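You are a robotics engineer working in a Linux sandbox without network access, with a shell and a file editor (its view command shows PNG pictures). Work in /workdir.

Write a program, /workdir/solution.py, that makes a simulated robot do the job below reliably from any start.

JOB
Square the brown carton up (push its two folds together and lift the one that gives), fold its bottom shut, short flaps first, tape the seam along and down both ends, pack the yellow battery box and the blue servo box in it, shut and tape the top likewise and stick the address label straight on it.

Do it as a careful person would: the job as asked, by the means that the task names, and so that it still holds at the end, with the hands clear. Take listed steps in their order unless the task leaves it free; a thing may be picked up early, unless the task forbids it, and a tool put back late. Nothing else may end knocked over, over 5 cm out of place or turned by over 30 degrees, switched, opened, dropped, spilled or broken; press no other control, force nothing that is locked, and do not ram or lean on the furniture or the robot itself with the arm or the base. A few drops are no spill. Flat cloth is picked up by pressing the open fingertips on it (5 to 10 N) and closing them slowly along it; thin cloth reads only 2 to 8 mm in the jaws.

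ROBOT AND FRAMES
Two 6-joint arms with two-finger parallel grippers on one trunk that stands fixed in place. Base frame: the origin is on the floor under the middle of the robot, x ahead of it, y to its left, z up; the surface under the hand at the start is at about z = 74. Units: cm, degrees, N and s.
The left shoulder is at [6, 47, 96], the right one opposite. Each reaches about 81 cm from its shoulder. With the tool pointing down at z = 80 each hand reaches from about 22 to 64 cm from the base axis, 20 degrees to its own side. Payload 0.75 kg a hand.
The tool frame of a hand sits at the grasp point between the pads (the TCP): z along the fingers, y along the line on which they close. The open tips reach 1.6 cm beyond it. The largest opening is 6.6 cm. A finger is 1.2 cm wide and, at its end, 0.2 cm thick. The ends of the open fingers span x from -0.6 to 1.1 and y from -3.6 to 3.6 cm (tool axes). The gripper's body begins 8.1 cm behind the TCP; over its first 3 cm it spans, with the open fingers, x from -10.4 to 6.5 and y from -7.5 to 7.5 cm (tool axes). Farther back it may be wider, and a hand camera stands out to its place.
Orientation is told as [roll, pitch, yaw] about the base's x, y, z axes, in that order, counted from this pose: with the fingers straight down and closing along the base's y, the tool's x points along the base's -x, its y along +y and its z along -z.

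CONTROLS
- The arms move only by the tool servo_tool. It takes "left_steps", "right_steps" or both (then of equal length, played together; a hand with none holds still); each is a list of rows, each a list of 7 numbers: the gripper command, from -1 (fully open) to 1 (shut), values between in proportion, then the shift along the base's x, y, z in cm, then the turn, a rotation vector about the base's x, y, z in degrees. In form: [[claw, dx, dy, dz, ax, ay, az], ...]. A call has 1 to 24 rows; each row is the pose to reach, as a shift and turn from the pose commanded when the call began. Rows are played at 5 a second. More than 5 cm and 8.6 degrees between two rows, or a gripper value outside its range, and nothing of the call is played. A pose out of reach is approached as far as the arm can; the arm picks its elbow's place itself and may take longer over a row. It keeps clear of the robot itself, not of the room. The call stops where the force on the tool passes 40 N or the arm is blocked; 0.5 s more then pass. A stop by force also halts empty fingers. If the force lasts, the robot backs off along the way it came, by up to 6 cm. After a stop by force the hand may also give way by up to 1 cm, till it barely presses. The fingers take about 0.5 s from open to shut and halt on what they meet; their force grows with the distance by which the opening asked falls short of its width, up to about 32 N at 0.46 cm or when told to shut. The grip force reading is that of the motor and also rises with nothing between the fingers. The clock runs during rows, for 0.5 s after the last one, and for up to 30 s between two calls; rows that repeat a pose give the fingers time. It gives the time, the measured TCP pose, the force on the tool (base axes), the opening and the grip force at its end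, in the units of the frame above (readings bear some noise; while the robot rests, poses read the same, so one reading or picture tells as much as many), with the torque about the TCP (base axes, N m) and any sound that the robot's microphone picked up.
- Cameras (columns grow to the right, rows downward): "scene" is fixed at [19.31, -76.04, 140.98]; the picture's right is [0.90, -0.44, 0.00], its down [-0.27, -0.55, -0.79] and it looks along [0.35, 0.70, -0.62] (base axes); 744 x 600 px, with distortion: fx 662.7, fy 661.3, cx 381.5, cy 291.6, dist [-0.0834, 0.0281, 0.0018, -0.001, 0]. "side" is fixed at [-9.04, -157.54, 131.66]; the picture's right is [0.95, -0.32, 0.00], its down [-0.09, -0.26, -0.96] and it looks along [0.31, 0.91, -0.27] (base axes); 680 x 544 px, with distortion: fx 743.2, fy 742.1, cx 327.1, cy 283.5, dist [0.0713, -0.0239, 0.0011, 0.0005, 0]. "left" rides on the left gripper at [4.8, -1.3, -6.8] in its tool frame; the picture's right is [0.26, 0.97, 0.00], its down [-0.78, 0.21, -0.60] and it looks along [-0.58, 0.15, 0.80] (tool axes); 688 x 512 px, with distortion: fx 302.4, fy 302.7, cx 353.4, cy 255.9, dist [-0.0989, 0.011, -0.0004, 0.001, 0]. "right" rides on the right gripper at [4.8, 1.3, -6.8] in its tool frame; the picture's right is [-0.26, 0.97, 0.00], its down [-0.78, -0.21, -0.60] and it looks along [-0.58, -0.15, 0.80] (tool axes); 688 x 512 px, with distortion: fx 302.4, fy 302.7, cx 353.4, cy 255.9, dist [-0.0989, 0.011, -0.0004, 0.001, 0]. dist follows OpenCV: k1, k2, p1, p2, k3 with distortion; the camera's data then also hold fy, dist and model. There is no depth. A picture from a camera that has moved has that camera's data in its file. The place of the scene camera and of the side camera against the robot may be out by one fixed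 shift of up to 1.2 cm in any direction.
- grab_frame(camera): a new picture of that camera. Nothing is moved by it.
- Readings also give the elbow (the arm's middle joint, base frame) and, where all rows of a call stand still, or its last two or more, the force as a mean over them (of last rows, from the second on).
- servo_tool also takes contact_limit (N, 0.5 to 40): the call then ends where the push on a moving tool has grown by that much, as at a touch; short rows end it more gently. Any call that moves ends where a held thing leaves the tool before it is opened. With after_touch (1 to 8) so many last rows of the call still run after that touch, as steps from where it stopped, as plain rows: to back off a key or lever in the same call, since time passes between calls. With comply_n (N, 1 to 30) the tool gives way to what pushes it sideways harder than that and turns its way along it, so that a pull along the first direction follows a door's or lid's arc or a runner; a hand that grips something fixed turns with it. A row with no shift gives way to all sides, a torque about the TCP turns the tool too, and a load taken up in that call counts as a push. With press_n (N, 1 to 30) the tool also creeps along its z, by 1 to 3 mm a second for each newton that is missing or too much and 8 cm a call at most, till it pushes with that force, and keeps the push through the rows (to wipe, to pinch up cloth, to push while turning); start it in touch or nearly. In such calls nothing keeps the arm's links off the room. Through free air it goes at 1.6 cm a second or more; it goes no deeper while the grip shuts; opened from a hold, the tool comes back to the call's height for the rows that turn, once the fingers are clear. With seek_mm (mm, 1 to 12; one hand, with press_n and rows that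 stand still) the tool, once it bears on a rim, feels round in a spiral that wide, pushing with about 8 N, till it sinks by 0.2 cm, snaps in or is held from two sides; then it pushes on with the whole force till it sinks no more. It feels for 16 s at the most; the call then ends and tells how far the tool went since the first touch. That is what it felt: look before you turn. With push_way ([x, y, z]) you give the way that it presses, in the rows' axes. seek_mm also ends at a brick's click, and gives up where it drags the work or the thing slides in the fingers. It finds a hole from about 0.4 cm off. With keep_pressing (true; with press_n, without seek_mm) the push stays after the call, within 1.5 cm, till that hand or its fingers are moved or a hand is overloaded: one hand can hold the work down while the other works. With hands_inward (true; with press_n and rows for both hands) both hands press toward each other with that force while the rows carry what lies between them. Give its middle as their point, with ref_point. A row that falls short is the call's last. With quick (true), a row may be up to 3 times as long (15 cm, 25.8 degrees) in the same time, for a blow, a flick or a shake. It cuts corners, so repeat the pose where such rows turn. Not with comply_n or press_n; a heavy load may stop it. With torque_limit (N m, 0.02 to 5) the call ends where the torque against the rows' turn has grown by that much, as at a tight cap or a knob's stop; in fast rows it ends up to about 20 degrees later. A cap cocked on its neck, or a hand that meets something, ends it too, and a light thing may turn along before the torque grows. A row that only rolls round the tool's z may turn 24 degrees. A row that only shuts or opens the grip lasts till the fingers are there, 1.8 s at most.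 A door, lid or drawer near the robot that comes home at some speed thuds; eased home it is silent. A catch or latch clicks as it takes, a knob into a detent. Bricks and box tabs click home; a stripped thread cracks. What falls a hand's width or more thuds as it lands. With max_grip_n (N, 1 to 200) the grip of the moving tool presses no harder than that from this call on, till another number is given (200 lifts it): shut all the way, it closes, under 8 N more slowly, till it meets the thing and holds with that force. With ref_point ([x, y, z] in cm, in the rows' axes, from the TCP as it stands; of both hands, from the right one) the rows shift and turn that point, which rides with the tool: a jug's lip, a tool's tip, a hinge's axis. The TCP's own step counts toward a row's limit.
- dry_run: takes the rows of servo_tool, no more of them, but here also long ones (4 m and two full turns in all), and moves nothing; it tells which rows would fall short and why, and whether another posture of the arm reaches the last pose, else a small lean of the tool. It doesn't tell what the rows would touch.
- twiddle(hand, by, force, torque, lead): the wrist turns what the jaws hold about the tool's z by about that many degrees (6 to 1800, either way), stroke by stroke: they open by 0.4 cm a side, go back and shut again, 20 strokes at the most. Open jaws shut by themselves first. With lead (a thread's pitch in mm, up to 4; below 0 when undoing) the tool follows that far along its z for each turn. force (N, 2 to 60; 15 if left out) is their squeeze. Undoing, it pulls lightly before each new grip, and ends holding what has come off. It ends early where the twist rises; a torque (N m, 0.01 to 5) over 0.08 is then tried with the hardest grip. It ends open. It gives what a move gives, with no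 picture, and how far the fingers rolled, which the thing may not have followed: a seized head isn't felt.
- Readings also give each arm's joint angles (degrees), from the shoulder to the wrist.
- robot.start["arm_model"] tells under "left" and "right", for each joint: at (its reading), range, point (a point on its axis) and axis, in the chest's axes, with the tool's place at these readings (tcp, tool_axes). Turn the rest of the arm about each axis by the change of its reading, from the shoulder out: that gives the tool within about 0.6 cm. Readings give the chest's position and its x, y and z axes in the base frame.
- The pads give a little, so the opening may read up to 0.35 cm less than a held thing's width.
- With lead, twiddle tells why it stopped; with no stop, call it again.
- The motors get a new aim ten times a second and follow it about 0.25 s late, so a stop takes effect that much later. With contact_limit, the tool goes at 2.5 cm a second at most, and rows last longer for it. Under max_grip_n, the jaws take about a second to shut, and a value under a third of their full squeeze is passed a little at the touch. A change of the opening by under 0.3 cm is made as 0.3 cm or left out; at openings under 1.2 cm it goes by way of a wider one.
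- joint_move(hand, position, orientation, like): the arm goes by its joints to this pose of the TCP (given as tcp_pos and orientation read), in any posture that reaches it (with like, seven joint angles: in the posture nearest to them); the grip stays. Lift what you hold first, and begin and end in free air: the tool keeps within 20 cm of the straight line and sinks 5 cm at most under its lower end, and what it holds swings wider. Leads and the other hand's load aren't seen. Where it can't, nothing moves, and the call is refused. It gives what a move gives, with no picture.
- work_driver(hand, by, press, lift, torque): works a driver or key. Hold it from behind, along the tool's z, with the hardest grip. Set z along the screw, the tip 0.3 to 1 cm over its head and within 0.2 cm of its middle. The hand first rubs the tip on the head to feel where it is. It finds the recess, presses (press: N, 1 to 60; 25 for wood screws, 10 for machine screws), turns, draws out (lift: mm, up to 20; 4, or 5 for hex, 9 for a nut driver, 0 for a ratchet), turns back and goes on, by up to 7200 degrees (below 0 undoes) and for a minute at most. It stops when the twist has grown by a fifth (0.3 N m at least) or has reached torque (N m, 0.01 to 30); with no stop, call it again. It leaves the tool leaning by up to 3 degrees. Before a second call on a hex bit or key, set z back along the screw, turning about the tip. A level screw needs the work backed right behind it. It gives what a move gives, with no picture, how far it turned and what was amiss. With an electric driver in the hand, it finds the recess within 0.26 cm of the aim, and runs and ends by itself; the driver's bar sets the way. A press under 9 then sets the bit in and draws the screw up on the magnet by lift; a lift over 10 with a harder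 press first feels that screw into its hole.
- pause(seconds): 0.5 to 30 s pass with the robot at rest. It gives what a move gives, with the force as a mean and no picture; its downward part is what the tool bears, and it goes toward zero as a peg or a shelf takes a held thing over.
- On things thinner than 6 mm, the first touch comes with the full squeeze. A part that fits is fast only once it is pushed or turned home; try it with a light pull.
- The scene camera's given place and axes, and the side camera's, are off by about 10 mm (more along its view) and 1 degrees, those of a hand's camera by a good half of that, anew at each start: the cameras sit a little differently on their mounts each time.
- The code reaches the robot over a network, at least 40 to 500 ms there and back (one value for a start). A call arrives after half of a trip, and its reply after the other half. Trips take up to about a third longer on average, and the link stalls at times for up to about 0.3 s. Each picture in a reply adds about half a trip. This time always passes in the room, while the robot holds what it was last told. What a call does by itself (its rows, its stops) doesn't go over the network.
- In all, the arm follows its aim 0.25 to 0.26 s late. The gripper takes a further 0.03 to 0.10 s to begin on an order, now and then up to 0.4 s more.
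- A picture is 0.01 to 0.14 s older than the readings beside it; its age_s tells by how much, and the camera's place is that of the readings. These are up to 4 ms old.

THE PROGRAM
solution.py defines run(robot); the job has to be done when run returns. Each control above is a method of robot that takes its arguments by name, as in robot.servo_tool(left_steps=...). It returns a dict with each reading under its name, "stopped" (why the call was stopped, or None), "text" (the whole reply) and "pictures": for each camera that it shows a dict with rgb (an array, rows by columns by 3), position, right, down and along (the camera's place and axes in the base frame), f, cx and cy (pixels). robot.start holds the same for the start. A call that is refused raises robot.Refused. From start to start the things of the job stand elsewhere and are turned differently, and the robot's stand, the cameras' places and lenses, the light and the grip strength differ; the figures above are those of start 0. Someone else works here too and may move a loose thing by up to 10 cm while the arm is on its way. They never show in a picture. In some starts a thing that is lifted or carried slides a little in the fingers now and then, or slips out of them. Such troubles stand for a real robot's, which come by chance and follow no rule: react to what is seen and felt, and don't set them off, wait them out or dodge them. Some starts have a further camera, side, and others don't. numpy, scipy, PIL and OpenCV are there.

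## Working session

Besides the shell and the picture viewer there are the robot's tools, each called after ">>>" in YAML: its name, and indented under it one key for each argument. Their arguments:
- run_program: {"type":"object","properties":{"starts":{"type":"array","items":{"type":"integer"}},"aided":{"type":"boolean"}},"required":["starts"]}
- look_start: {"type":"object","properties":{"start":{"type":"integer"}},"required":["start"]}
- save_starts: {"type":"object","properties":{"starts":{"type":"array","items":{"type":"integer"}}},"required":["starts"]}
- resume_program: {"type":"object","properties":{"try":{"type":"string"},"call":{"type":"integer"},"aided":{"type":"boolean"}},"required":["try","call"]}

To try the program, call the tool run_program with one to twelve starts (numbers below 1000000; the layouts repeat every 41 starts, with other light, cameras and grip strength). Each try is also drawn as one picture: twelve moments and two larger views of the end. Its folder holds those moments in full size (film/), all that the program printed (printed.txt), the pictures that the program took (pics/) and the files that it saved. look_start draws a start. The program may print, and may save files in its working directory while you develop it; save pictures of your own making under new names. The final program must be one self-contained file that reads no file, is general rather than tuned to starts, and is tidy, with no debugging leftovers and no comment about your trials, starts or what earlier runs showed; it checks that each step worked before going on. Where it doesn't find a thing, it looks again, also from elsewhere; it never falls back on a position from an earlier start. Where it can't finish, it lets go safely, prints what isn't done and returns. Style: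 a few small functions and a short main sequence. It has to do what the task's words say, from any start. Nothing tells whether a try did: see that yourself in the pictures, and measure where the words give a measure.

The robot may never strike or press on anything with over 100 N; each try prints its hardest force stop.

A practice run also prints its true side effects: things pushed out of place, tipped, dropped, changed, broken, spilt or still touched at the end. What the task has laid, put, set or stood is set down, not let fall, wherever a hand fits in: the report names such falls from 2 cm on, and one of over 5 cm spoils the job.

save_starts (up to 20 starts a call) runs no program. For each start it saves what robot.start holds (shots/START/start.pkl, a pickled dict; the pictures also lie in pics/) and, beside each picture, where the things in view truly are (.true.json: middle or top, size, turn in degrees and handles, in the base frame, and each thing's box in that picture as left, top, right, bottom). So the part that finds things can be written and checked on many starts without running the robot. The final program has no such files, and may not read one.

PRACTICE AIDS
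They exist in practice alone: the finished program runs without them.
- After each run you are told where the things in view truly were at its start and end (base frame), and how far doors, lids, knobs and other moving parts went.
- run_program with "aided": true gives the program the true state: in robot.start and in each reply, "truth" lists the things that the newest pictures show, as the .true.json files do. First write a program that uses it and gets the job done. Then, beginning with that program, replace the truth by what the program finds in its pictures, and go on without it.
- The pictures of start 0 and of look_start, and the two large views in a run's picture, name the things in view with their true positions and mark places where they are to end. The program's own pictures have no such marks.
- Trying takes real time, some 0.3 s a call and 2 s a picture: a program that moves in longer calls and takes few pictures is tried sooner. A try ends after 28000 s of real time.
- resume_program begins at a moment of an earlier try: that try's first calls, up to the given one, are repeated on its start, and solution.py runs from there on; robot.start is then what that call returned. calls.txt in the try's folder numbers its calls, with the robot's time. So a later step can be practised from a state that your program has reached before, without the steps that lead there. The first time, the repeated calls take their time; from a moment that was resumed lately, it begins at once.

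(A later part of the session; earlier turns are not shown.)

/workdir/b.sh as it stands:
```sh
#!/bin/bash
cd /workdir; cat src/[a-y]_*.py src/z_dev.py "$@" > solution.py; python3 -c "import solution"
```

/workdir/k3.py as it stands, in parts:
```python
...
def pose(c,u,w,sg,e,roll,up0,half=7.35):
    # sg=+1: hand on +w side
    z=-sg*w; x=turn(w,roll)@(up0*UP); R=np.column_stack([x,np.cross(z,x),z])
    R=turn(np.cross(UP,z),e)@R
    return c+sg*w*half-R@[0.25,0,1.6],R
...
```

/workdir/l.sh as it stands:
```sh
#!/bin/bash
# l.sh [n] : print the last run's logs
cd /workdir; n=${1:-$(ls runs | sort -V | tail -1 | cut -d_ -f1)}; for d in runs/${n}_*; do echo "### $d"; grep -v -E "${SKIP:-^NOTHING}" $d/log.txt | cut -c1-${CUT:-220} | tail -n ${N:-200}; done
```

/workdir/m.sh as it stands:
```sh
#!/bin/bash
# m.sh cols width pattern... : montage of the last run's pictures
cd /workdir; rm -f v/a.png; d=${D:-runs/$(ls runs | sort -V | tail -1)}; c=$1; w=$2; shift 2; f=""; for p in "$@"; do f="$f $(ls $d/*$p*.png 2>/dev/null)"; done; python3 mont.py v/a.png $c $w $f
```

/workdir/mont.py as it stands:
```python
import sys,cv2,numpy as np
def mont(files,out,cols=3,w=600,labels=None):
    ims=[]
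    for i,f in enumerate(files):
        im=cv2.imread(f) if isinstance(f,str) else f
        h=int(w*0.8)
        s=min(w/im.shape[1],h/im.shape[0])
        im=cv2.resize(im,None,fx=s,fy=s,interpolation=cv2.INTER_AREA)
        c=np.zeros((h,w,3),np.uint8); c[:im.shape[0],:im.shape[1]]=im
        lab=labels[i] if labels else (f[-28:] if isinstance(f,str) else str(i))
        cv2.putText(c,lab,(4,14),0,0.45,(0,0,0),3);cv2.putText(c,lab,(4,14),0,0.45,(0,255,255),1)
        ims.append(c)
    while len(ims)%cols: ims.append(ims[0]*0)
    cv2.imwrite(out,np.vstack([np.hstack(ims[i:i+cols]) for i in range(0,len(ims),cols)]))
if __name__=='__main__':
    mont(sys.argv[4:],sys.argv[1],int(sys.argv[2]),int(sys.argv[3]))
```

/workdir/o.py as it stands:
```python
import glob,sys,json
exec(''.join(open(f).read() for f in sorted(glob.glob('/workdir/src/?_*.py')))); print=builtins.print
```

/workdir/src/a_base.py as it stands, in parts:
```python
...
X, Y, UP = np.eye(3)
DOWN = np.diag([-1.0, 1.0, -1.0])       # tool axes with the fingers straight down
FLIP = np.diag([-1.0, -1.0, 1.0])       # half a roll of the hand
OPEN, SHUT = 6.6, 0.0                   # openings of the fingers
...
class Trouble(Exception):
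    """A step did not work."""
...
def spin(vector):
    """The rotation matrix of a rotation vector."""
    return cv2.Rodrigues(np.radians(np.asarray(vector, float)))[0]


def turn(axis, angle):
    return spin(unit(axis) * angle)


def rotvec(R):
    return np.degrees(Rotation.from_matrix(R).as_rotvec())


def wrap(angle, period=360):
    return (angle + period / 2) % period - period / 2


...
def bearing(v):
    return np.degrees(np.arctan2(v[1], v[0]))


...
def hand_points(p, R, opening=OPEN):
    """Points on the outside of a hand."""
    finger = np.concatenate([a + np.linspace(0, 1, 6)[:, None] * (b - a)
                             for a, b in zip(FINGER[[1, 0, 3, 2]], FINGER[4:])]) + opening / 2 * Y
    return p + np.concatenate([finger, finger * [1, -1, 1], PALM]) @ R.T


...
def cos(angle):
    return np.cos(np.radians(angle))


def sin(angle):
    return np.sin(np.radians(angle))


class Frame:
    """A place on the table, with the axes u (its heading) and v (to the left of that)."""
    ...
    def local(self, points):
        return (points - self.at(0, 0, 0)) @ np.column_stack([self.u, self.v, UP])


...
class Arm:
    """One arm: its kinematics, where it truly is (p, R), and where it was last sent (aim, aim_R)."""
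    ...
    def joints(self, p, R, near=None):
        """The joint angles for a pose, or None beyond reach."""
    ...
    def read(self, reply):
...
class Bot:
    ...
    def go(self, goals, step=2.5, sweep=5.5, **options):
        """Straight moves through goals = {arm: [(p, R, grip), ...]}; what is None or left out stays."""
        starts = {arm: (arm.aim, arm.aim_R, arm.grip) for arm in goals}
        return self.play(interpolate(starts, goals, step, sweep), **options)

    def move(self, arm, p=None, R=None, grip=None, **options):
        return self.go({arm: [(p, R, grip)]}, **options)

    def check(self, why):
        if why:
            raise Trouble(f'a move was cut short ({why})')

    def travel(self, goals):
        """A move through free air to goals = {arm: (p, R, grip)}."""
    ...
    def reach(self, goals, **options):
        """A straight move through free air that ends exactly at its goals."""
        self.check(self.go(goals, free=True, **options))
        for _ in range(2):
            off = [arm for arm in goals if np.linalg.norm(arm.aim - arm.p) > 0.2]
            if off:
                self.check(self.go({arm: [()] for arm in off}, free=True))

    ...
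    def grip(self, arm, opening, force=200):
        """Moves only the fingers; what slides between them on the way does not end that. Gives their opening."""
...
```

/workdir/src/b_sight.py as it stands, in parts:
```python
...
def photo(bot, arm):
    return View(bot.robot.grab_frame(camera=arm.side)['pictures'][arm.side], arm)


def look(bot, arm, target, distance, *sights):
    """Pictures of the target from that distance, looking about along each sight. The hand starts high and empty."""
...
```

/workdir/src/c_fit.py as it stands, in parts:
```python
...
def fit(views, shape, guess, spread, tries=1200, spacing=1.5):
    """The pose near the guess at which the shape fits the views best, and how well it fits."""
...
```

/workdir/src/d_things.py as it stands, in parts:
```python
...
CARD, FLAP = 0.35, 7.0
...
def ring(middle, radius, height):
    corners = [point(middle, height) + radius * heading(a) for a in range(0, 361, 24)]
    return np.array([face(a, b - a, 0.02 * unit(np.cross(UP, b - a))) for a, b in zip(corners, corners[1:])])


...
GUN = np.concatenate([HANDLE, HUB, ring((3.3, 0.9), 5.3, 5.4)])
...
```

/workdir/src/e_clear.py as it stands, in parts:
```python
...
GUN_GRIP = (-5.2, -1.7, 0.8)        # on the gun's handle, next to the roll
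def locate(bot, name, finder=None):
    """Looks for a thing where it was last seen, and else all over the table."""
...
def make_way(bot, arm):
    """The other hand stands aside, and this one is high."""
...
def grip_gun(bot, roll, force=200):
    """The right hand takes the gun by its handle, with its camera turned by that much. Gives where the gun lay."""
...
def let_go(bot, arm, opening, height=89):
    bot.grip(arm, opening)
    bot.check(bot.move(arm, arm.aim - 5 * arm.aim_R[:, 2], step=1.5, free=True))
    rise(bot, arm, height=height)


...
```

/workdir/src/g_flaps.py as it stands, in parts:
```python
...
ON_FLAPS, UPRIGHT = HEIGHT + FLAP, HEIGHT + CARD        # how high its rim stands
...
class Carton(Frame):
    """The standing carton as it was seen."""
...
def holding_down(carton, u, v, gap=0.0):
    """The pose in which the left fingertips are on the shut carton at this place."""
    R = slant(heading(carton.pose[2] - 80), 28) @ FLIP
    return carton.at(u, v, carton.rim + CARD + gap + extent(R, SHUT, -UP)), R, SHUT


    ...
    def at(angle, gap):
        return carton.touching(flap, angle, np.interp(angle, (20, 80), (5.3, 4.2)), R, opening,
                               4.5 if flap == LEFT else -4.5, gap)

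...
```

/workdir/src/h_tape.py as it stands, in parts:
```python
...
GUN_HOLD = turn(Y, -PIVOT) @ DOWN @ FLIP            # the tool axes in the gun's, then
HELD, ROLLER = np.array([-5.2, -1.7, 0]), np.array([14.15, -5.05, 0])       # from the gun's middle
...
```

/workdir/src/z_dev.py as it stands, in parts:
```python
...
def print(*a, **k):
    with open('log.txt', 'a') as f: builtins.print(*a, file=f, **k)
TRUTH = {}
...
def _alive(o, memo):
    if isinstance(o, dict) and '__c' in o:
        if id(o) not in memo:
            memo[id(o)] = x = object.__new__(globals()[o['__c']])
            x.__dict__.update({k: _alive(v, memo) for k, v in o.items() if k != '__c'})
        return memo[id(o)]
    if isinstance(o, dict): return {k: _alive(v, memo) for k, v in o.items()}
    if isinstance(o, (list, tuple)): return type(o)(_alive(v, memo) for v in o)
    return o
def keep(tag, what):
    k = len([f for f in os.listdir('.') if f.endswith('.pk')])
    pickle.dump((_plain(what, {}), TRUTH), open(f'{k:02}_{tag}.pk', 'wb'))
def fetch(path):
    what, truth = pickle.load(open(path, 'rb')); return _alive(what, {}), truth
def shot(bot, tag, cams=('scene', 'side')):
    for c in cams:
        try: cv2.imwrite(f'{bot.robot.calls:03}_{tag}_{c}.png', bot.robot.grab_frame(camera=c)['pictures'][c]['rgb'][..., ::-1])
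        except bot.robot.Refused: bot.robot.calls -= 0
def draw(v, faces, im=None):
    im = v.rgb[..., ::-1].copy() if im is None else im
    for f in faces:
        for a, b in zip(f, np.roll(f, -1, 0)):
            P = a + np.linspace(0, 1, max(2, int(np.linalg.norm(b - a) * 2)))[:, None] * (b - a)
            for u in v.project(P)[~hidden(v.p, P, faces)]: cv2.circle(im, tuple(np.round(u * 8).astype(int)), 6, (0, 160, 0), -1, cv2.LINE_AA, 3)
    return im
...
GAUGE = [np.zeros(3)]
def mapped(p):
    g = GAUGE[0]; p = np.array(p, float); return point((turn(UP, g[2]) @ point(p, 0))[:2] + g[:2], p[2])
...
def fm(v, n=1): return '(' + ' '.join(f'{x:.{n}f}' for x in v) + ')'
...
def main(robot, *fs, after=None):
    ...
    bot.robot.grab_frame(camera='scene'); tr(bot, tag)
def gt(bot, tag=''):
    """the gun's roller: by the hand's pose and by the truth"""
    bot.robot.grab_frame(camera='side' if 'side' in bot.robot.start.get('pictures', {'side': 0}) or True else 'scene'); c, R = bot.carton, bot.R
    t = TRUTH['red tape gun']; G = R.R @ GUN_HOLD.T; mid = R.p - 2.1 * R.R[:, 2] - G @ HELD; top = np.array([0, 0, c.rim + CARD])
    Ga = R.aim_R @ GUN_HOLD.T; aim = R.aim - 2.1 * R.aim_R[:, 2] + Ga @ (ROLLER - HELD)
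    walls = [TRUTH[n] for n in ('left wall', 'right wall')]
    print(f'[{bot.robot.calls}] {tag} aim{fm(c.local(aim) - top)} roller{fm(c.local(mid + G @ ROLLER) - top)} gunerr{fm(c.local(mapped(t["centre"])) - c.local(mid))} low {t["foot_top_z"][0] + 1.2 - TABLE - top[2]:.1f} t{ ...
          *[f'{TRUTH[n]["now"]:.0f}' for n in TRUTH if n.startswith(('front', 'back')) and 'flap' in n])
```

View /workdir/v/a.png

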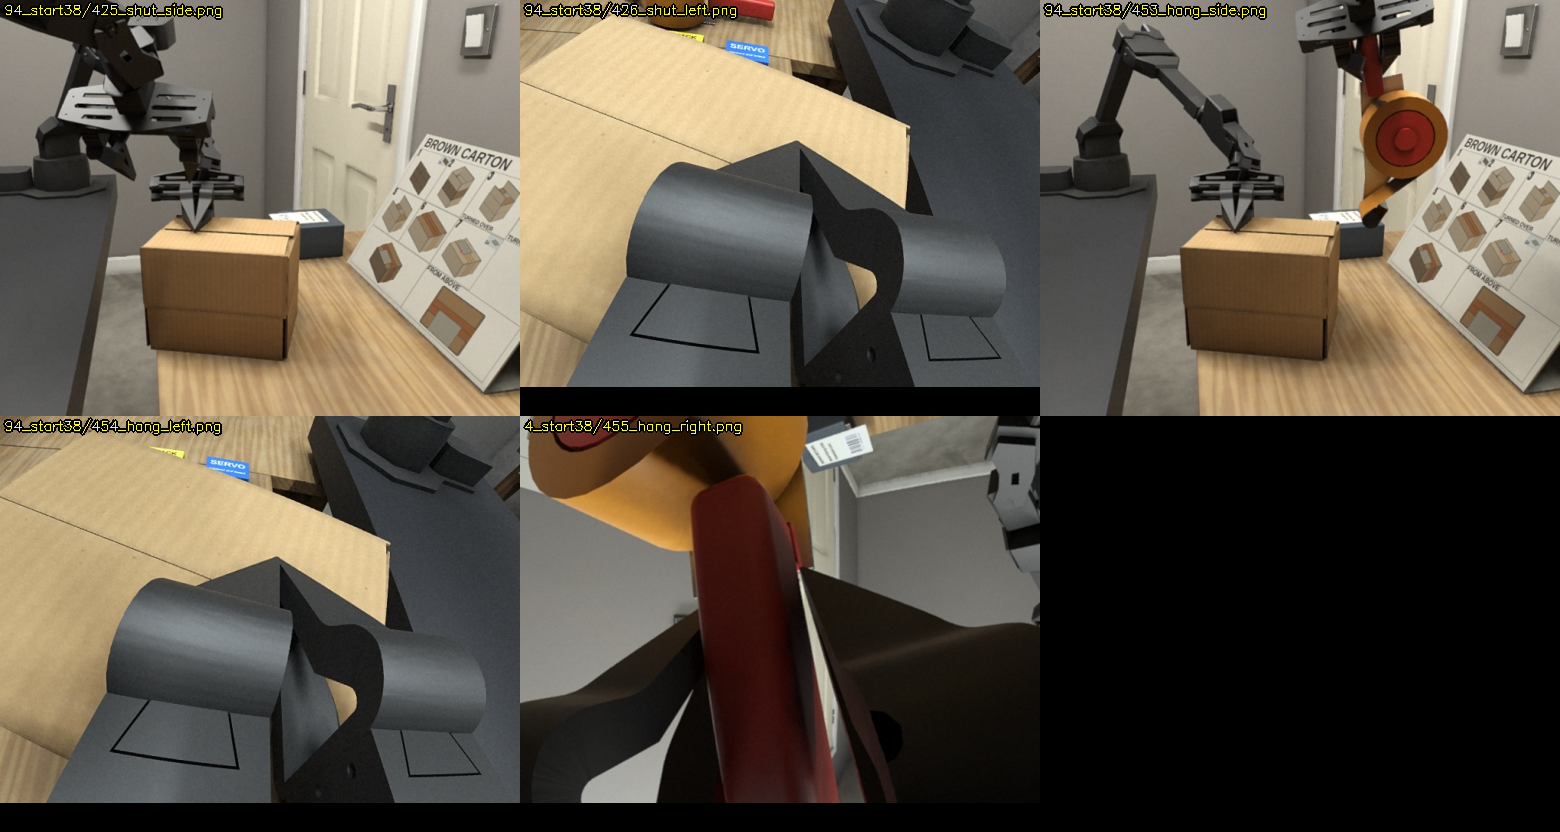

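```bash
cd /workdir; ls runs/094_start38/*.pk; cat > /tmp/k.py <<'E'
exec(open('/workdir/o.py').read())
(v,),T=fetch(glob.glob('runs/094_start38/*_hang.pk')[0]); print(T['red tape gun'])
def held_gun(x,hand,faces):
    p,R=hand; out=[]
    for pv,sx,sz,roll in x:
        G=R@(turn(Y,-pv)@DOWN@FLIP).T@turn(UP,roll)
        out.append(p-2.1*R[:,2]+(faces-(0,0,2.9)-HELD+(sx,0,sz))@G.T)
    return np.array(out)
M=np.concatenate([GUN,ring((3.3,.9),5.3,0.6)])
ims=[draw(v,held_gun(np.array([x]),v.hand,M)[0]) for x in ([38,0,0,0],[45,0.7,0,0])]
cv2.imwrite('v/a.png',np.hstack(ims))
E
python3 /tmp/k.py
```

```text
runs/094_start38/00_look.pk
runs/094_start38/01_ck_longs_T914.5.pk
runs/094_start38/02_look.pk
runs/094_start38/03_hang.pk
runs/094_start38/04_ck_gun_up_T964.4.pk
{'name': 'red tape gun', 'centre': [53.0, -18.1, 108.6], 'size': [30.7, 12.5, 5.8], 'yaw': 10.0, 'tilt': 95, 'foot_top_z': [92.1, 125.1], 'handles': [[49.2, -18.0, 117.3]], 'call': 457}
```

View /workdir/v/a.png

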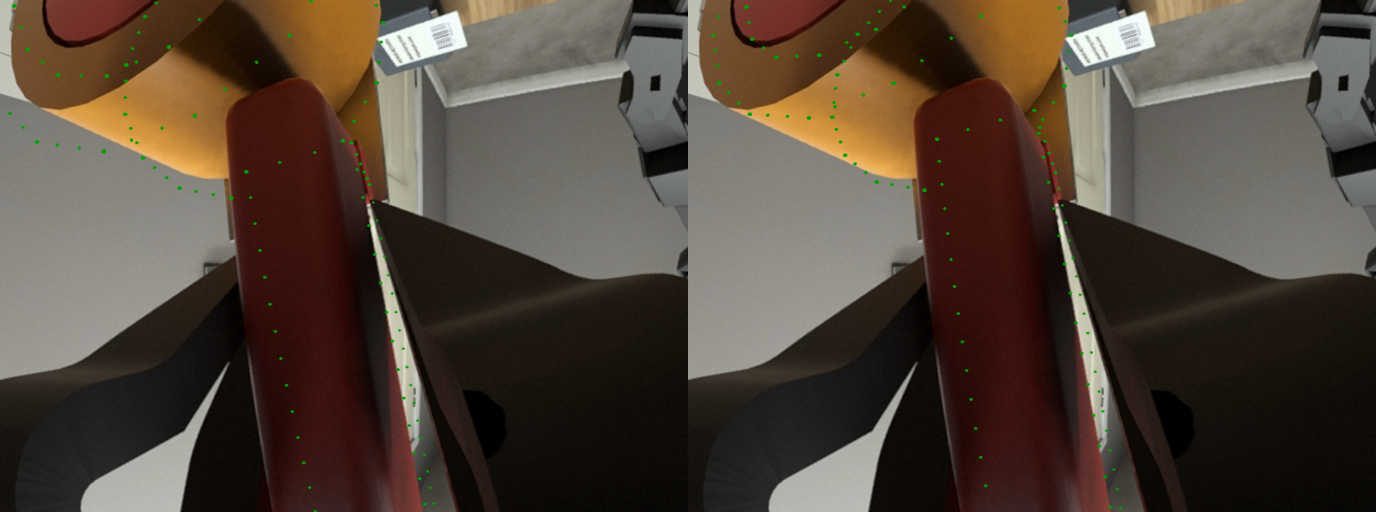

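```bash
cd /workdir; cat > /tmp/k.py <<'E'
exec(open('/workdir/o.py').read())
bot,T0=fetch('runs/094_start38/01_ck_longs_T914.5.pk'); GAUGE[0]=bot.gauge; c=bot.carton
t=T0['red tape gun']; print(t, turn(UP,-t['yaw'])@(np.array(t['handles'][0])-t['centre']))
H=turn(UP,-t['yaw'])@(np.array(t['handles'][0])-t['centre'])
def true_gun(t,G0):
    def res(r):
        G=spin(r)@G0; return np.r_[(G@H-(mapped(t['handles'][0])-mapped(t['centre'])))/0.07,(np.degrees(np.arccos(G[2,2]))-t['tilt'])/0.4,wrap(bearing(G[:,0])-t['yaw']-GAUGE[0][2])*np.hypot(*G[:2,0])/0.4,r/10]
    r=least_squares(res,np.zeros(3)); return mapped(t['centre']),spin(r.x)@G0
def held_gun(x,hand,faces):
    p,R=hand; out=[]
    for pv,sx,sy,sz,roll in x:
        G=R@(turn(Y,-pv)@DOWN@FLIP).T@turn(UP,roll)
        out.append(p-2.1*R[:,2]+(faces-(0,0,2.9)-HELD+(sx,sy,sz))@G.T)
    return np.array(out)
(v,),T=fetch(glob.glob('runs/094_start38/*_hang.pk')[0])
p,R=v.hand; m,G=true_gun(T['red tape gun'],R@GUN_HOLD.T)
print('true roller',c.local(m+G@ROLLER),'rel rot',rotvec(GUN_HOLD@R.T@G),'tip in gun',G.T@(p-2.1*R[:,2]-m))
ims=[]
for rr,rh,zt,zb in((5.3,3.75,5.4,0.6),(5.4,3.8,5.3,0.5),(5.4,3.9,5.4,0.6)):
  M=np.concatenate([ring((3.3,.9),rh,zt+.1),ring((3.3,.9),rr,zt),ring((3.3,.9),rr,zb)[5:8]])
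  for sp in ((5,.7,.15,.4,0.01),(5,.7,.15,.4,1.5)):
    x,s=fit([v],lambda x:held_gun(x,v.hand,M),(44,.5,0,0,0),sp,3000,0.3)
    print(rr,rh,x,s,c.local(held_gun(x[None],v.hand,ROLLER+(0,0,2.9))[0]))
  ims.append(draw(v,held_gun(x[None],v.hand,M)[0])[:260,:450])
cv2.imwrite('v/a.png',np.hstack(ims))
E
python3 /tmp/k.py
```

```text
{'name': 'red tape gun', 'centre': [44.8, -57.7, 76.9], 'size': [30.7, 12.5, 5.8], 'yaw': 1.0, 'tilt': 0, 'foot_top_z': [74.0, 79.8], 'handles': [[35.5, -59.5, 76.9]], 'call': 162} [-9.33 -1.64  0.  ]
true roller [15.05  1.31 19.74] rel rot [-6.21  6.46  0.48] tip in gun [-6.16 -1.99 -0.68]Traceback (most recent call last):
  File "/tmp/k.py", line 22, in <module>
    x,s=fit([v],lambda x:held_gun(x,v.hand,M),(44,.5,0,0,0),sp,3000,0.3)
        ~~~^^^^^^^^^^^^^^^^^^^^^^^^^^^^^^^^^^^^^^^^^^^^^^^^^^^^^^^^^^^^^
  File "<string>", line 608, in fit
  File "<string>", line 586, in agreement
  File "<string>", line 408, in sees
  File "<string>", line 397, in clear
AttributeError: 'View' object has no attribute 'cache'
```

View /workdir/v/a.png

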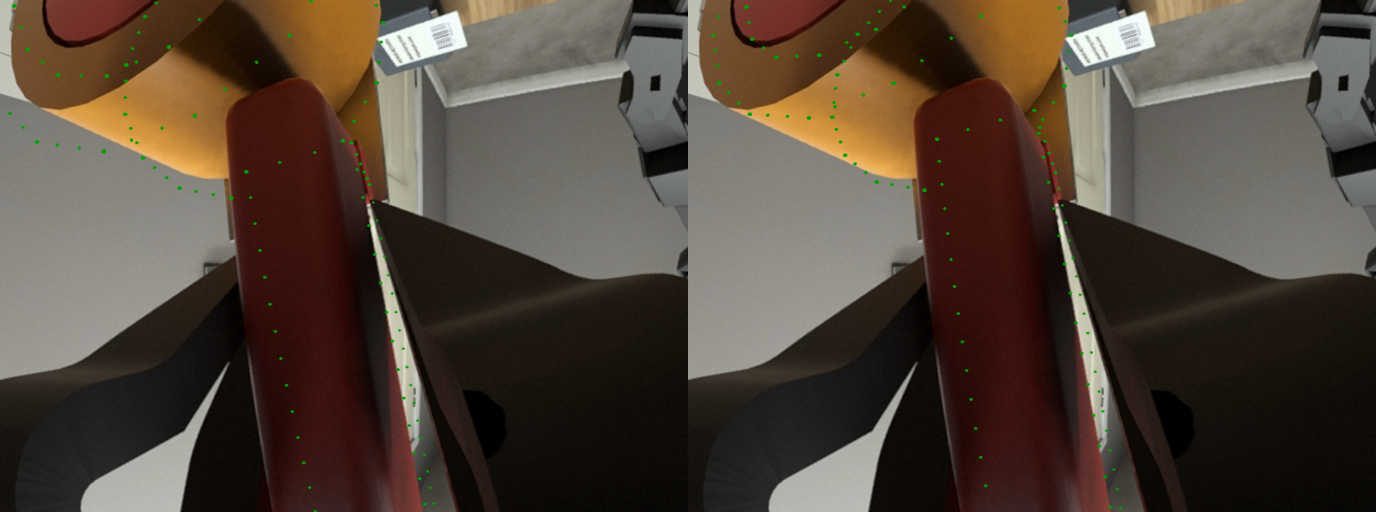

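```bash
cd /workdir; python3 - <<'E'
s=open('/workdir/src/z_dev.py').read()
s=s.replace("x.__dict__.update({k: _alive(v, memo) for k, v in o.items() if k != '__c'})","x.__dict__.update({k: _alive(v, memo) for k, v in o.items() if k != '__c'}); x.cache = {}")
open('/workdir/src/z_dev.py','w').write(s)
s=open('/tmp/k.py').read()
s=s.replace("for pv,sx,sy,sz,roll in x:","for pv,sx,sy,sz,roll in x:").replace("@turn(UP,roll)","@turn(X,roll)").replace("(5,.7,.15,.4,1.5)","(5,.7,.2,.4,3)")
open('/tmp/k.py','w').write(s)
E
python3 /tmp/k.py
```

```text
{'name': 'red tape gun', 'centre': [44.8, -57.7, 76.9], 'size': [30.7, 12.5, 5.8], 'yaw': 1.0, 'tilt': 0, 'foot_top_z': [74.0, 79.8], 'handles': [[35.5, -59.5, 76.9]], 'call': 162} [-9.33 -1.64  0.  ]
true roller [15.05  1.31 19.74] rel rot [-6.21  6.46  0.48] tip in gun [-6.16 -1.99 -0.68]
5.3 3.75 [47.96  1.31  0.72  0.6  -0.35] 0.7240213159229398 [15.37  2.99 19.66]
5.3 3.75 [44.5   0.7  -0.09  0.98 -5.52] 0.8824594584983283 [14.61  0.99 19.88]
5.4 3.8 [47.51  1.7   1.    0.46 -0.22] 0.6836864766563865 [15.72  3.04 19.34]
5.4 3.8 [44.56  0.91  0.03  1.01 -5.59] 0.8992654192712055 [14.77  1.02 19.7 ]
5.4 3.9 [48.6   1.45  0.72  0.62 -0.17] 0.6934101693469092 [15.39  3.23 19.56]
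5.4 3.9 [44.95  1.07  0.29  0.77 -4.82] 0.8589999471569156 [15.02  1.47 19.64]
```

View /workdir/v/a.png

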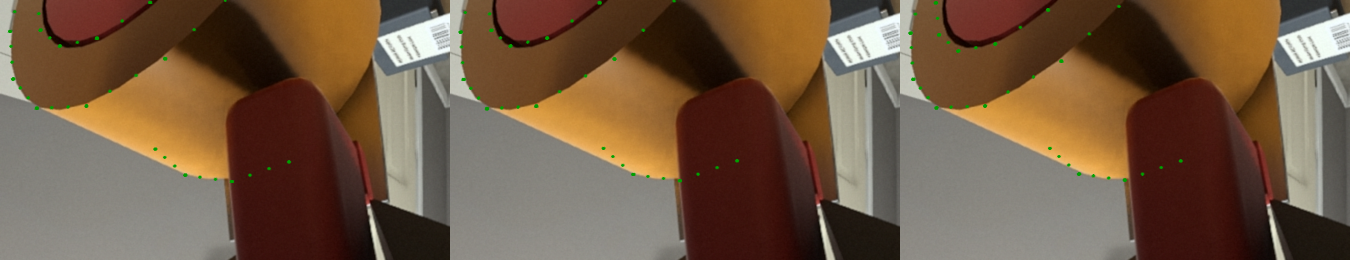

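```bash
cd /workdir; cat > src/h_tape.py <<'E'


# ---------------------------------------------------------------- taping

ROLLER = np.array([14.15, -5.05, 2.9])      # on the gun
ROLL = np.concatenate([ring((3.3, 0.9), 3.8, 5.4), ring((3.3, 0.9), 5.4, 5.3), ring((3.3, 0.9), 5.4, 0.5)[[6, 9, 10]]])
SEAT = np.array([45, -5, 0, 0, 0.0])        # the lifted gun swings in the fingers till it rests on the hand


def in_hand(seat, points):
    """The gun's axes and these points of it in the tool's frame; seat: its swing, its twist and its shift."""
    axes = FLIP @ DOWN @ turn(Y, seat[0]) @ turn(X, seat[1])
    return axes, (points - (-6.1, -1.7, 2) + seat[2:]) @ axes.T - 2.1 * UP


def see_seat(bot):
    """Looks how the gun sits in the right hand."""
    view = photo(bot, bot.R)
    keep('hang', [view])  #DEV
    p, R = view.hand
    seat, score = fit([view], lambda x: np.array([p + in_hand(seat, ROLL)[1] @ R.T for seat in x]), SEAT,
                      (4, 3, 0.7, 0.15, 0.4), 4000, 0.3)
    print('   seat', seat, round(score, 2))  #DEV
    if score < 0.5 or bot.R.width < 1.6:
        raise Trouble('the gun does not sit in the hand as it should')
    return seat


def swinging(gun, angle):
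    """The hand's pose when the gun is lifted by that angle with its front end on the table."""
    return (gun.at(*GUN_GRIP) + 20 * (1 - cos(angle)) * gun.u + 20 * sin(angle) * UP,
            turn(UP, gun.pose[2]) @ DOWN @ FLIP)


def lift_gun(bot):
    gun = grip_gun(bot, 180, 12)
    bot.check(bot.go({bot.R: [swinging(gun, a) for a in (15, 30, 45, 55)]}, step=1.2))
    bot.grip(bot.R, SHUT)
    bot.check(bot.move(bot.R, bot.R.aim + 13 * UP, free=True))


def lay_gun(bot):
    gun = Frame(bot.parking['gun'])
    p, R = swinging(gun, 50)
    bot.travel({bot.R: (p + 14 * UP, R, SHUT)})
    bot.reach({bot.R: [(p + 3 * UP,)]})
    bot.check(bot.go({bot.R: [swinging(gun, a) for a in (45, 30, 15, 2)]}, step=0.8))
    gt(bot, 'laid')  #DEV
    let_go(bot, bot.R, 4.6)
    bot.places['gun'] = gun.pose


def rolling(carton, seat, u, up, tilt, v=0.0):
    """The hand's pose when the gun's roller is at this place from the middle of the seam, its handle tilted up."""
    axes, roller = in_hand(seat, ROLLER)
    R = turn(carton.v, tilt) @ np.column_stack([carton.u, UP, -carton.v]) @ axes.T
    return carton.at(u, v, carton.rim + CARD + up) - R @ roller, R, SHUT


def run_tape(bot, carton):
    """Rolls a strip up the far end, along the seam and down the near end, and cuts it."""
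    def roll(*stops, step=0.6):
        for stop in stops:  #DEV
            bot.check(bot.go({R: [rolling(carton, seat, *stop)]}, step=step, sweep=3))
            gt(bot, '')  #DEV

    L, R = bot.arms
    bot.travel({R: rolling(carton, SEAT, 15, 7, 78, -12)})
    bot.reach({R: [rolling(carton, SEAT, 15, 5, 78)]})
    bot.seat = seat = see_seat(bot)
    bot.reach({R: [rolling(carton, seat, 14.5, -5.5, 78)]}, step=1.5)
    gt(bot, 'ready')  #DEV
    roll((9.3, -5.5, 78), (9.5, 0, 78), (10.3, 1.6, 78), (9.3, 1.2, 78), (9, -0.8, 78), (0.5, -0.8, 75))
    bot.check(bot.go({L: [holding_down(carton, u, v, gap) for u, v, gap in ((-4.5, -1.3, 1), (-4, 5, 1), (-1, 5.2, 1), (-1, 5.2, -3))]},
                     step=0.7))
    gt(bot, 'L aside')  #DEV
    roll((-5, -0.8, 72), (-11, -0.8, 72), step=1)
    shot(bot, 'top', ('side', 'left'))  #DEV
    roll((-12.5, 0.7, 72), (-13.5, 0.7, 60), (-14, 0.7, 45), (-14, 0.5, 28), step=1)
    roll((-14, -1.2, 28), (-11.5, -1.5, 28), (-9.3, -1.5, 28), (-9.3, -4, 28), (-9.3, -6, 28))
    shot(bot, 'leg', ('side', 'left'))  #DEV
    roll((-14, -6, 28), (-17.5, -1, 40), (-17.5, 5, 60), step=1)
    roll((-5, 8, 78, -20), step=2.5)


def gun_up(bot):
    lift_gun(bot)


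def taped(bot):
    run_tape(bot, bot.carton)


def gun_down(bot):
    lay_gun(bot)
    bot.check(bot.move(bot.L, bot.L.aim + 8 * UP + 5 * bot.carton.v, free=True))
    bot.L.busy = False
    c = bot.carton
    make_way(bot, bot.R)
    for k, v in enumerate(look(bot, bot.R, c.at(0, 0, c.rim), 25, 0.9 * c.u + 0.3 * c.v - UP, -0.9 * c.u + 0.3 * c.v - UP)):
        cv2.imwrite(f'end{k}.png', v.rgb[..., ::-1])
    locate(bot, 'gun')
E
python3 - <<'E'
s=open('/workdir/src/z_dev.py').read()
s=s[:s.index("def gt(bot")]+'''def gt(bot, tag=''):
    """the gun's roller: aimed, by the hand's pose and by the truth"""
    bot.robot.grab_frame(camera='scene'); c, R = bot.carton, bot.R
    t = TRUTH['red tape gun']; A, r = in_hand(getattr(bot, 'seat', SEAT), ROLLER); top = np.array([0, 0, c.rim + CARD]); G0 = R.R @ A
    def res(x):
        G = spin(x) @ G0; return np.r_[(G @ [-9.33, -1.66, 0] - mapped(t['handles'][0]) + mapped(t['centre'])) / 0.07, (np.degrees(np.arccos(G[2, 2])) - t['tilt']) / 0.4, wrap(bearing(G[:, 0]) - t['yaw'] - GAUGE[0][2]) * np.hypot(*G[:2, 0]) / 0.4, x / 5]
    x = least_squares(res, np.zeros(3)).x; true = mapped(t['centre']) + spin(x) @ G0 @ (ROLLER * [1, 1, 0])
    walls = [TRUTH[n] for n in ('left wall', 'right wall')]
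    print(f'[{bot.robot.calls}] {tag} aim{fm(c.local(R.aim + R.aim_R @ r) - top)} hand{fm(c.local(R.p + R.R @ r) - top)} true{fm(c.local(true) - top)} rot{fm(G0.T @ x, 0)} F{fm(c.local(R.force) - c.local(0 * UP), 0)} w {R.width} q{fm(R.q[3:], 0)} C{fm(c.local(mapped(np.mean([w["centre"] for w in walls], 0)))[:2])} {wrap(TRUTH["brown carton"]["yaw"] + GAUGE[0][2] - c.pose[2], 180):.0f}',
          *[f'{TRUTH[n]["now"]:.0f}' for n in sorted(TRUTH) if n.startswith(('front', 'back')) and 'flap' in n])
'''
open('/workdir/src/z_dev.py','w').write(s)
E
cat > e.py <<'E'
def run(robot):
    main(robot, take_stock, park_gun, park_boxes, bring_carton, start_carton, squeeze, squeeze2, standup, shorts, shorts2, turned, longs, gun_up, taped, gun_down)
E
./b.sh e.py; cat > /tmp/k.py <<'E'
exec(open('/workdir/o.py').read())
(v,),T=fetch(glob.glob('runs/094_start38/*_hang.pk')[0]); p,R=v.hand
seat,score=fit([v], lambda x: np.array([p + in_hand(seat, ROLL)[1] @ R.T for seat in x]), SEAT,(4, 3, 0.7, 0.15, 0.4), 4000, 0.3); 
bot,T0=fetch('runs/094_start38/01_ck_longs_T914.5.pk'); print(seat,score,bot.carton.local(p+R@in_hand(seat,ROLLER)[1]))
L,R=Arm('left'),Arm('right')
for rim in (ON_FLAPS,UPRIGHT):
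    c=Carton(np.array([37,-12,-20,90,0,100,-15,100.]),rim)
    for a in [(15,7,78,-12),(14.5,-5.5,78),(9.5,2,78),(0,-1,75),(-5,-1,72),(-11,-1,72),(-14,.5,28),(-9.3,-6,28),(-14,-6,28),(-17.5,5,60),(-5,8,78,-20)]:
        p,Rr,_=rolling(c,SEAT,*a); h=hand_points(p,Rr,2.2); k=np.argmin(np.maximum(h[:,0]-17,h[:,2]-83))
        print(rim,a,fm(R.joints(p,Rr),0),'plat',fm(h[k]))
E
python3 /tmp/k.py
```

```text
[44.88 -5.12  0.06  0.13  0.07] 1.0301512483171278 [14.86  1.21 19.69]
16.1 (15, 7, 78, -12) (14 -5 86 31 63 -61) plat (45.9 -26.2 115.5)
16.1 (14.5, -5.5, 78) (29 10 91 30 38 -58) plat (39.9 -18.2 108.0)
16.1 (9.5, 2, 78) (35 3 86 19 47 -43) plat (44.9 -13.0 110.5)
16.1 (0, -1, 75) (51 -6 103 -0 35 -20) plat (35.0 -9.5 107.3)
16.1 (-5, -1, 72) (63 -9 107 -19 35 2) plat (29.5 -7.4 107.2)
16.1 (-11, -1, 72) (74 -9 107 -31 40 18) plat (23.8 -5.4 107.2)
16.1 (-14, 0.5, 28) (110 16 103 -79 76 50) plat (-0.3 -3.6 98.3)
16.1 (-9.3, -6, 28) (105 18 114 -86 70 64) plat (4.2 -5.2 91.8)
16.1 (-14, -6, 28) (110 23 107 -82 75 61) plat (-0.3 -3.6 91.8)
16.1 (-17.5, 5, 60) (97 -3 94 -50 63 32) plat (14.3 -1.9 112.0)
16.1 (-5, 8, 78, -20) (36 -42 113 14 64 -35) plat (24.4 -26.9 116.5)
9.45 (15, 7, 78, -12) (14 -6 99 36 52 -69) plat (44.0 -28.2 110.0)
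9.45 (14.5, -5.5, 78) (29 14 99 40 29 -70) plat (39.9 -18.2 101.4)
9.45 (9.5, 2, 78) (35 4 97 24 35 -50) plat (39.4 -21.1 105.3)
9.45 (0, -1, 75) (51 -3 113 -0 22 -20) plat (35.0 -9.5 100.7)
9.45 (-5, -1, 72) (63 -6 117 -29 24 12) plat (29.5 -7.4 100.5)
9.45 (-11, -1, 72) (74 -6 117 -42 30 31) plat (23.8 -5.4 100.5)
9.45 (-14, 0.5, 28) (110 23 107 -82 74 61) plat (-0.3 -3.6 91.7)
9.45 (-9.3, -6, 28) (105 28 115 -90 70 75) plat (4.2 -5.2 85.2)
9.45 (-14, -6, 28) (110 31 108 -85 73 72) plat (-0.3 -3.6 85.2)
9.45 (-17.5, 5, 60) (97 -2 105 -56 56 43) plat (14.3 -1.9 105.4)
9.45 (-5, 8, 78, -20) (36 -45 127 16 53 -38) plat (24.4 -26.9 109.8)
```

>>> resume_program:
  try: "094_start38"
  call: 432
  aided: true

```text
start 38: the program ran to its end; ended at 1085 s after 98 calls; force stops 0; side effects: none; picture: runs/095_start38/film.png
truly, at the start (base frame, cm): brown carton middle [39.0, 0.8, 74.2], turned -100.0 degrees; yellow battery box middle [49.6, 15.2, 75.7], turned -89.0 degrees; brown carton inside top [35.1, 1.5, 81.3], turned -100.0 degrees; blue servo box middle [59.3, -1.3, 75.4], turned 58.0 degrees; address label middle [58.0, 18.0, 81.5], turned -90.0 degrees; brown carton back wall middle [36.6, -13.0, 75.1], turned to 178.0 degrees (shut 90.0, open 0.0); brown carton back bottom flap middle [28.6, -11.6, 75.1], turned to 0.0 degrees (shut 90.0, open 0.0); brown carton right wall middle [36.0, -16.0, 74.4], turned to 2.0 degrees (shut 90.0, open 0.0); brown carton right bottom flap middle [28.4, -14.6, 74.4], turned to -0.0 degrees (shut 90.0, open 0.0); brown carton back top flap middle [44.6, -14.4, 75.1], turned to 0.0 degrees (shut 90.0, open 0.0); brown carton right top flap middle [43.7, -17.3, 74.4], turned to -0.0 degrees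 (shut 90.0, open 0.0); brown carton front bottom flap middle [31.0, 2.2, 74.2], turned to 0.0 degrees (shut 90.0, open 0.0); brown carton left wall middle [39.5, 3.7, 74.8], turned to 2.0 degrees (shut 90.0, open 0.0); brown carton left bottom flap middle [31.9, 5.1, 74.8], turned to 0.0 degrees (shut 90.0, open 0.0); brown carton front top flap middle [47.0, -0.6, 74.2], turned to 0.0 degrees (shut 90.0, open 0.0); brown carton left top flap middle [47.2, 2.4, 74.8], turned to 0.0 degrees (shut 90.0, open 0.0)
truly, at the end (base frame, cm): brown carton middle [34.3, -18.6, 85.6], turned -21.0 degrees; yellow battery box middle [46.9, -43.2, 75.7], turned 179.0 degrees; brown carton inside top [36.8, -11.9, 89.6], turned -21.0 degrees; blue servo box middle [34.3, -43.3, 75.4], turned 180.0 degrees; address label middle [58.0, 18.0, 81.5], turned -90.0 degrees; red tape gun middle [45.4, -58.8, 76.9], turned 1.0 degrees; brown carton front bottom flap middle [35.5, -15.3, 90.2], turned to 90.6 degrees (shut 90.0, open 0.0)
truly, parts that move: brown carton back wall turns from 90 (shut) to 0 (open) degrees: 178 at the start, 92.8 to 178 on the way, 92.8 at the end; brown carton back bottom flap turns from 90 (shut) to 0 (open) degrees: 0 at the start, -11.6 to 90.8 on the way, 90.4 at the end; brown carton right wall turns from 90 (shut) to 0 (open) degrees: 2 at the start, 2 to 87.2 on the way, 87.2 at the end; brown carton right bottom flap turns from 90 (shut) to 0 (open) degrees: -0 at the start, -0 to 104.8 on the way, 100.8 at the end; brown carton back top flap turns from 90 (shut) to 0 (open) degrees: 0 at the start, -1.7 to 0.7 on the way, 0.2 at the end; brown carton right top flap turns from 90 (shut) to 0 (open) degrees: -0 at the start, -0 to -0 on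 the way, 0 at the end; brown carton front bottom flap turns from 90 (shut) to 0 (open) degrees: 0 at the start, -1.1 to 90.8 on the way, 90.6 at the end; brown carton left wall turns from 90 (shut) to 0 (open) degrees: 2 at the start, 2 to 87.2 on the way, 87.2 at the end
```

```bash
cd /workdir; SKIP='fits' ./l.sh; ./m.sh 3 520 top_ leg_ end fail
```

```text
### runs/095_start38
from /workdir/runs/094_start38/01_ck_longs_T914.5.pk 914.5 0.0
== gun_up
   seen gun [ 45.24 -57.57   0.44] err [ 0.05 -0.12] -1.0 z 76.9
CKPT gun_up call 446 time 949.2
== taped
   seat [46.94 -4.19  0.04  0.16  0.19] 1.05
[455] ready aim(14.5 0.0 -5.5) hand(14.6 -0.1 -5.5) true(14.8 0.2 -5.6) rot(1 -0 0) F(-3 -4 -4) w 2.17 q(26 41 -52) C(-0.0 0.0) -0 89 -2 91 4
[457]  aim(9.3 0.0 -5.5) hand(11.1 -0.6 -5.7) true(11.8 0.0 -5.7) rot(2 0 2) F(13 8 -4) w 2.2 q(21 37 -47) C(-0.0 0.0) -0 89 -2 91 4
[459]  aim(9.5 0.0 0.0) hand(10.7 -0.3 -0.0) true(11.4 0.3 -0.0) rot(1 0 2) F(3 3 -8) w 2.2 q(18 47 -42) C(-0.0 0.0) -0 89 -2 91 4
[461]  aim(10.3 0.0 1.6) hand(10.6 0.0 1.7) true(10.9 0.6 1.6) rot(3 0 1) F(-4 -7 -9) w 2.17 q(18 50 -40) C(-0.0 0.0) -0 89 -2 91 4
[463]  aim(9.3 0.0 1.2) hand(9.7 0.2 1.3) true(9.9 0.7 1.2) rot(2 0 1) F(7 8 1) w 2.15 q(18 48 -40) C(-0.0 0.2) -0 89 -1 91 3
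    ![464]  heard: rip
[465]  aim(9.0 0.0 -0.8) hand(9.7 0.6 1.1) true(9.8 0.9 1.0) rot(3 -1 0) F(6 6 9) w 2.15 q(18 44 -41) C(-0.1 0.3) -0 91 0 91 2
    ![466]  heard: rip, rip
[467]  aim(0.5 -0.0 -0.8) hand(1.7 0.5 1.1) true(2.0 0.8 1.1) rot(2 -0 1) F(3 6 6) w 2.17 q(-0 39 -20) C(-0.1 0.3) -0 90 0 91 2
[470] L aside aim(0.5 -0.0 -0.8) hand(1.5 0.5 1.1) true(1.9 0.8 1.1) rot(2 -1 1) F(3 4 4) w 2.17 q(-0 39 -20) C(-0.1 0.3) -0 90 0 91 2
    ![471]  heard: rip
[472]  aim(-5.0 -0.0 -0.8) hand(-3.8 0.5 1.1) true(-3.5 0.8 1.1) rot(1 -0 1) F(2 7 6) w 2.17 q(-18 39 0) C(-0.1 0.3) -0 90 0 91 2
    ![473]  heard: rip, rip
[474]  aim(-11.0 0.0 -0.8) hand(-9.8 0.5 1.2) true(-9.5 0.7 1.1) rot(2 -1 1) F(3 -5 1) w 2.17 q(-29 44 16) C(-0.1 0.3) -0 90 0 91 2
[478]  aim(-12.5 0.0 0.7) hand(-12.2 0.0 1.2) true(-12.1 0.4 1.1) rot(3 -0 0) F(1 -7 -8) w 2.15 q(-29 48 19) C(-0.1 0.3) -0 90 0 91 2
[480]  aim(-13.5 0.0 0.7) hand(-13.2 -0.1 0.9) true(-13.1 0.2 0.8) rot(3 -0 1) F(3 -5 -5) w 2.15 q(-48 55 34) C(-0.1 0.3) -0 90 0 91 2
[482]  aim(-14.0 -0.0 0.7) hand(-13.9 -0.0 0.9) true(-13.9 0.4 0.8) rot(3 -0 0) F(4 -6 -5) w 2.15 q(-65 66 44) C(-0.1 0.3) -0 90 0 91 2
[484]  aim(-14.0 -0.0 0.5) hand(-13.8 0.1 0.6) true(-13.8 0.3 0.3) rot(3 -0 0) F(6 -6 -4) w 2.15 q(-76 77 50) C(-0.1 0.3) -0 90 0 91 2
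[486]  aim(-14.0 -0.0 -1.2) hand(-13.8 0.1 -1.1) true(-13.7 0.5 -1.2) rot(3 -0 1) F(-0 -0 -1) w 2.15 q(-77 76 53) C(-0.1 0.3) -0 90 0 91 2
[488]  aim(-11.5 0.0 -1.5) hand(-11.5 0.1 -1.7) true(-11.5 0.5 -1.9) rot(4 -0 0) F(-8 6 -6) w 2.15 q(-79 74 54) C(-0.1 0.3) -0 90 0 91 2
    ![489]  heard: rip
[490]  aim(-9.3 0.0 -1.5) hand(-10.0 0.3 -1.9) true(-11.6 -0.1 -3.9) rot(8 -4 -6) F(-10 7 -6) w 2.29 q(-80 71 56) C(-0.1 0.3) -0 90 0 91 2
    ![491]  heard: rip
[492]  aim(-9.3 0.0 -4.0) hand(-9.9 0.4 -4.2) true(-11.7 -0.5 -6.2) rot(8 -5 -7) F(-7 0 -0) w 2.29 q(-82 70 61) C(-0.1 0.3) -0 90 0 91 2
[494]  aim(-9.3 0.0 -6.0) hand(-9.9 0.3 -6.1) true(-11.7 -0.5 -8.3) rot(8 -5 -7) F(-7 1 -0) w 2.29 q(-83 70 65) C(-0.1 0.3) -0 90 0 91 2
[498]  aim(-14.0 -0.0 -6.0) hand(-13.5 0.2 -5.7) true(-15.4 -0.7 -7.9) rot(9 -5 -7) F(5 -5 -3) w 2.32 q(-80 75 61) C(-0.1 0.3) -0 90 0 91 2
[500]  aim(-17.5 -0.0 -1.0) hand(-17.3 0.2 -1.0) true(-19.5 -0.6 -2.7) rot(9 -5 -7) F(-2 1 -8) w 2.29 q(-68 72 50) C(-0.1 0.3) -0 90 0 91 2
    ![501]  heard: snap
[502]  aim(-17.5 0.0 5.0) hand(-17.2 0.2 5.1) true(-19.6 -0.7 4.3) rot(8 -5 -6) F(-2 1 -7) w 2.29 q(-47 66 32) C(-0.1 0.3) -0 90 0 91 2
[504]  aim(-5.0 -20.0 8.0) hand(-4.8 -19.8 8.4) true(-6.2 -19.1 8.2) rot(6 0 -4) F(-0 3 -7) w 2.2 q(12 66 -30) C(-0.1 0.3) -0 90 0 91 2
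CKPT taped call 505 time 1021.9
== gun_down
[513] laid aim(34.0 -41.5 -26.8) hand(34.4 -41.3 -25.9) true(39.0 -39.8 -14.2) rot(5 -40 -2) F(1 -0 2) w 2.17 q(1 38 161) C(-0.1 0.3) -0 90 0 91 2
   seen gun [ 45.72 -58.68   1.47] err [-0.08 -0.13] 0.0 z 76.9
CKPT gun_down call 530 time 1085.1
```

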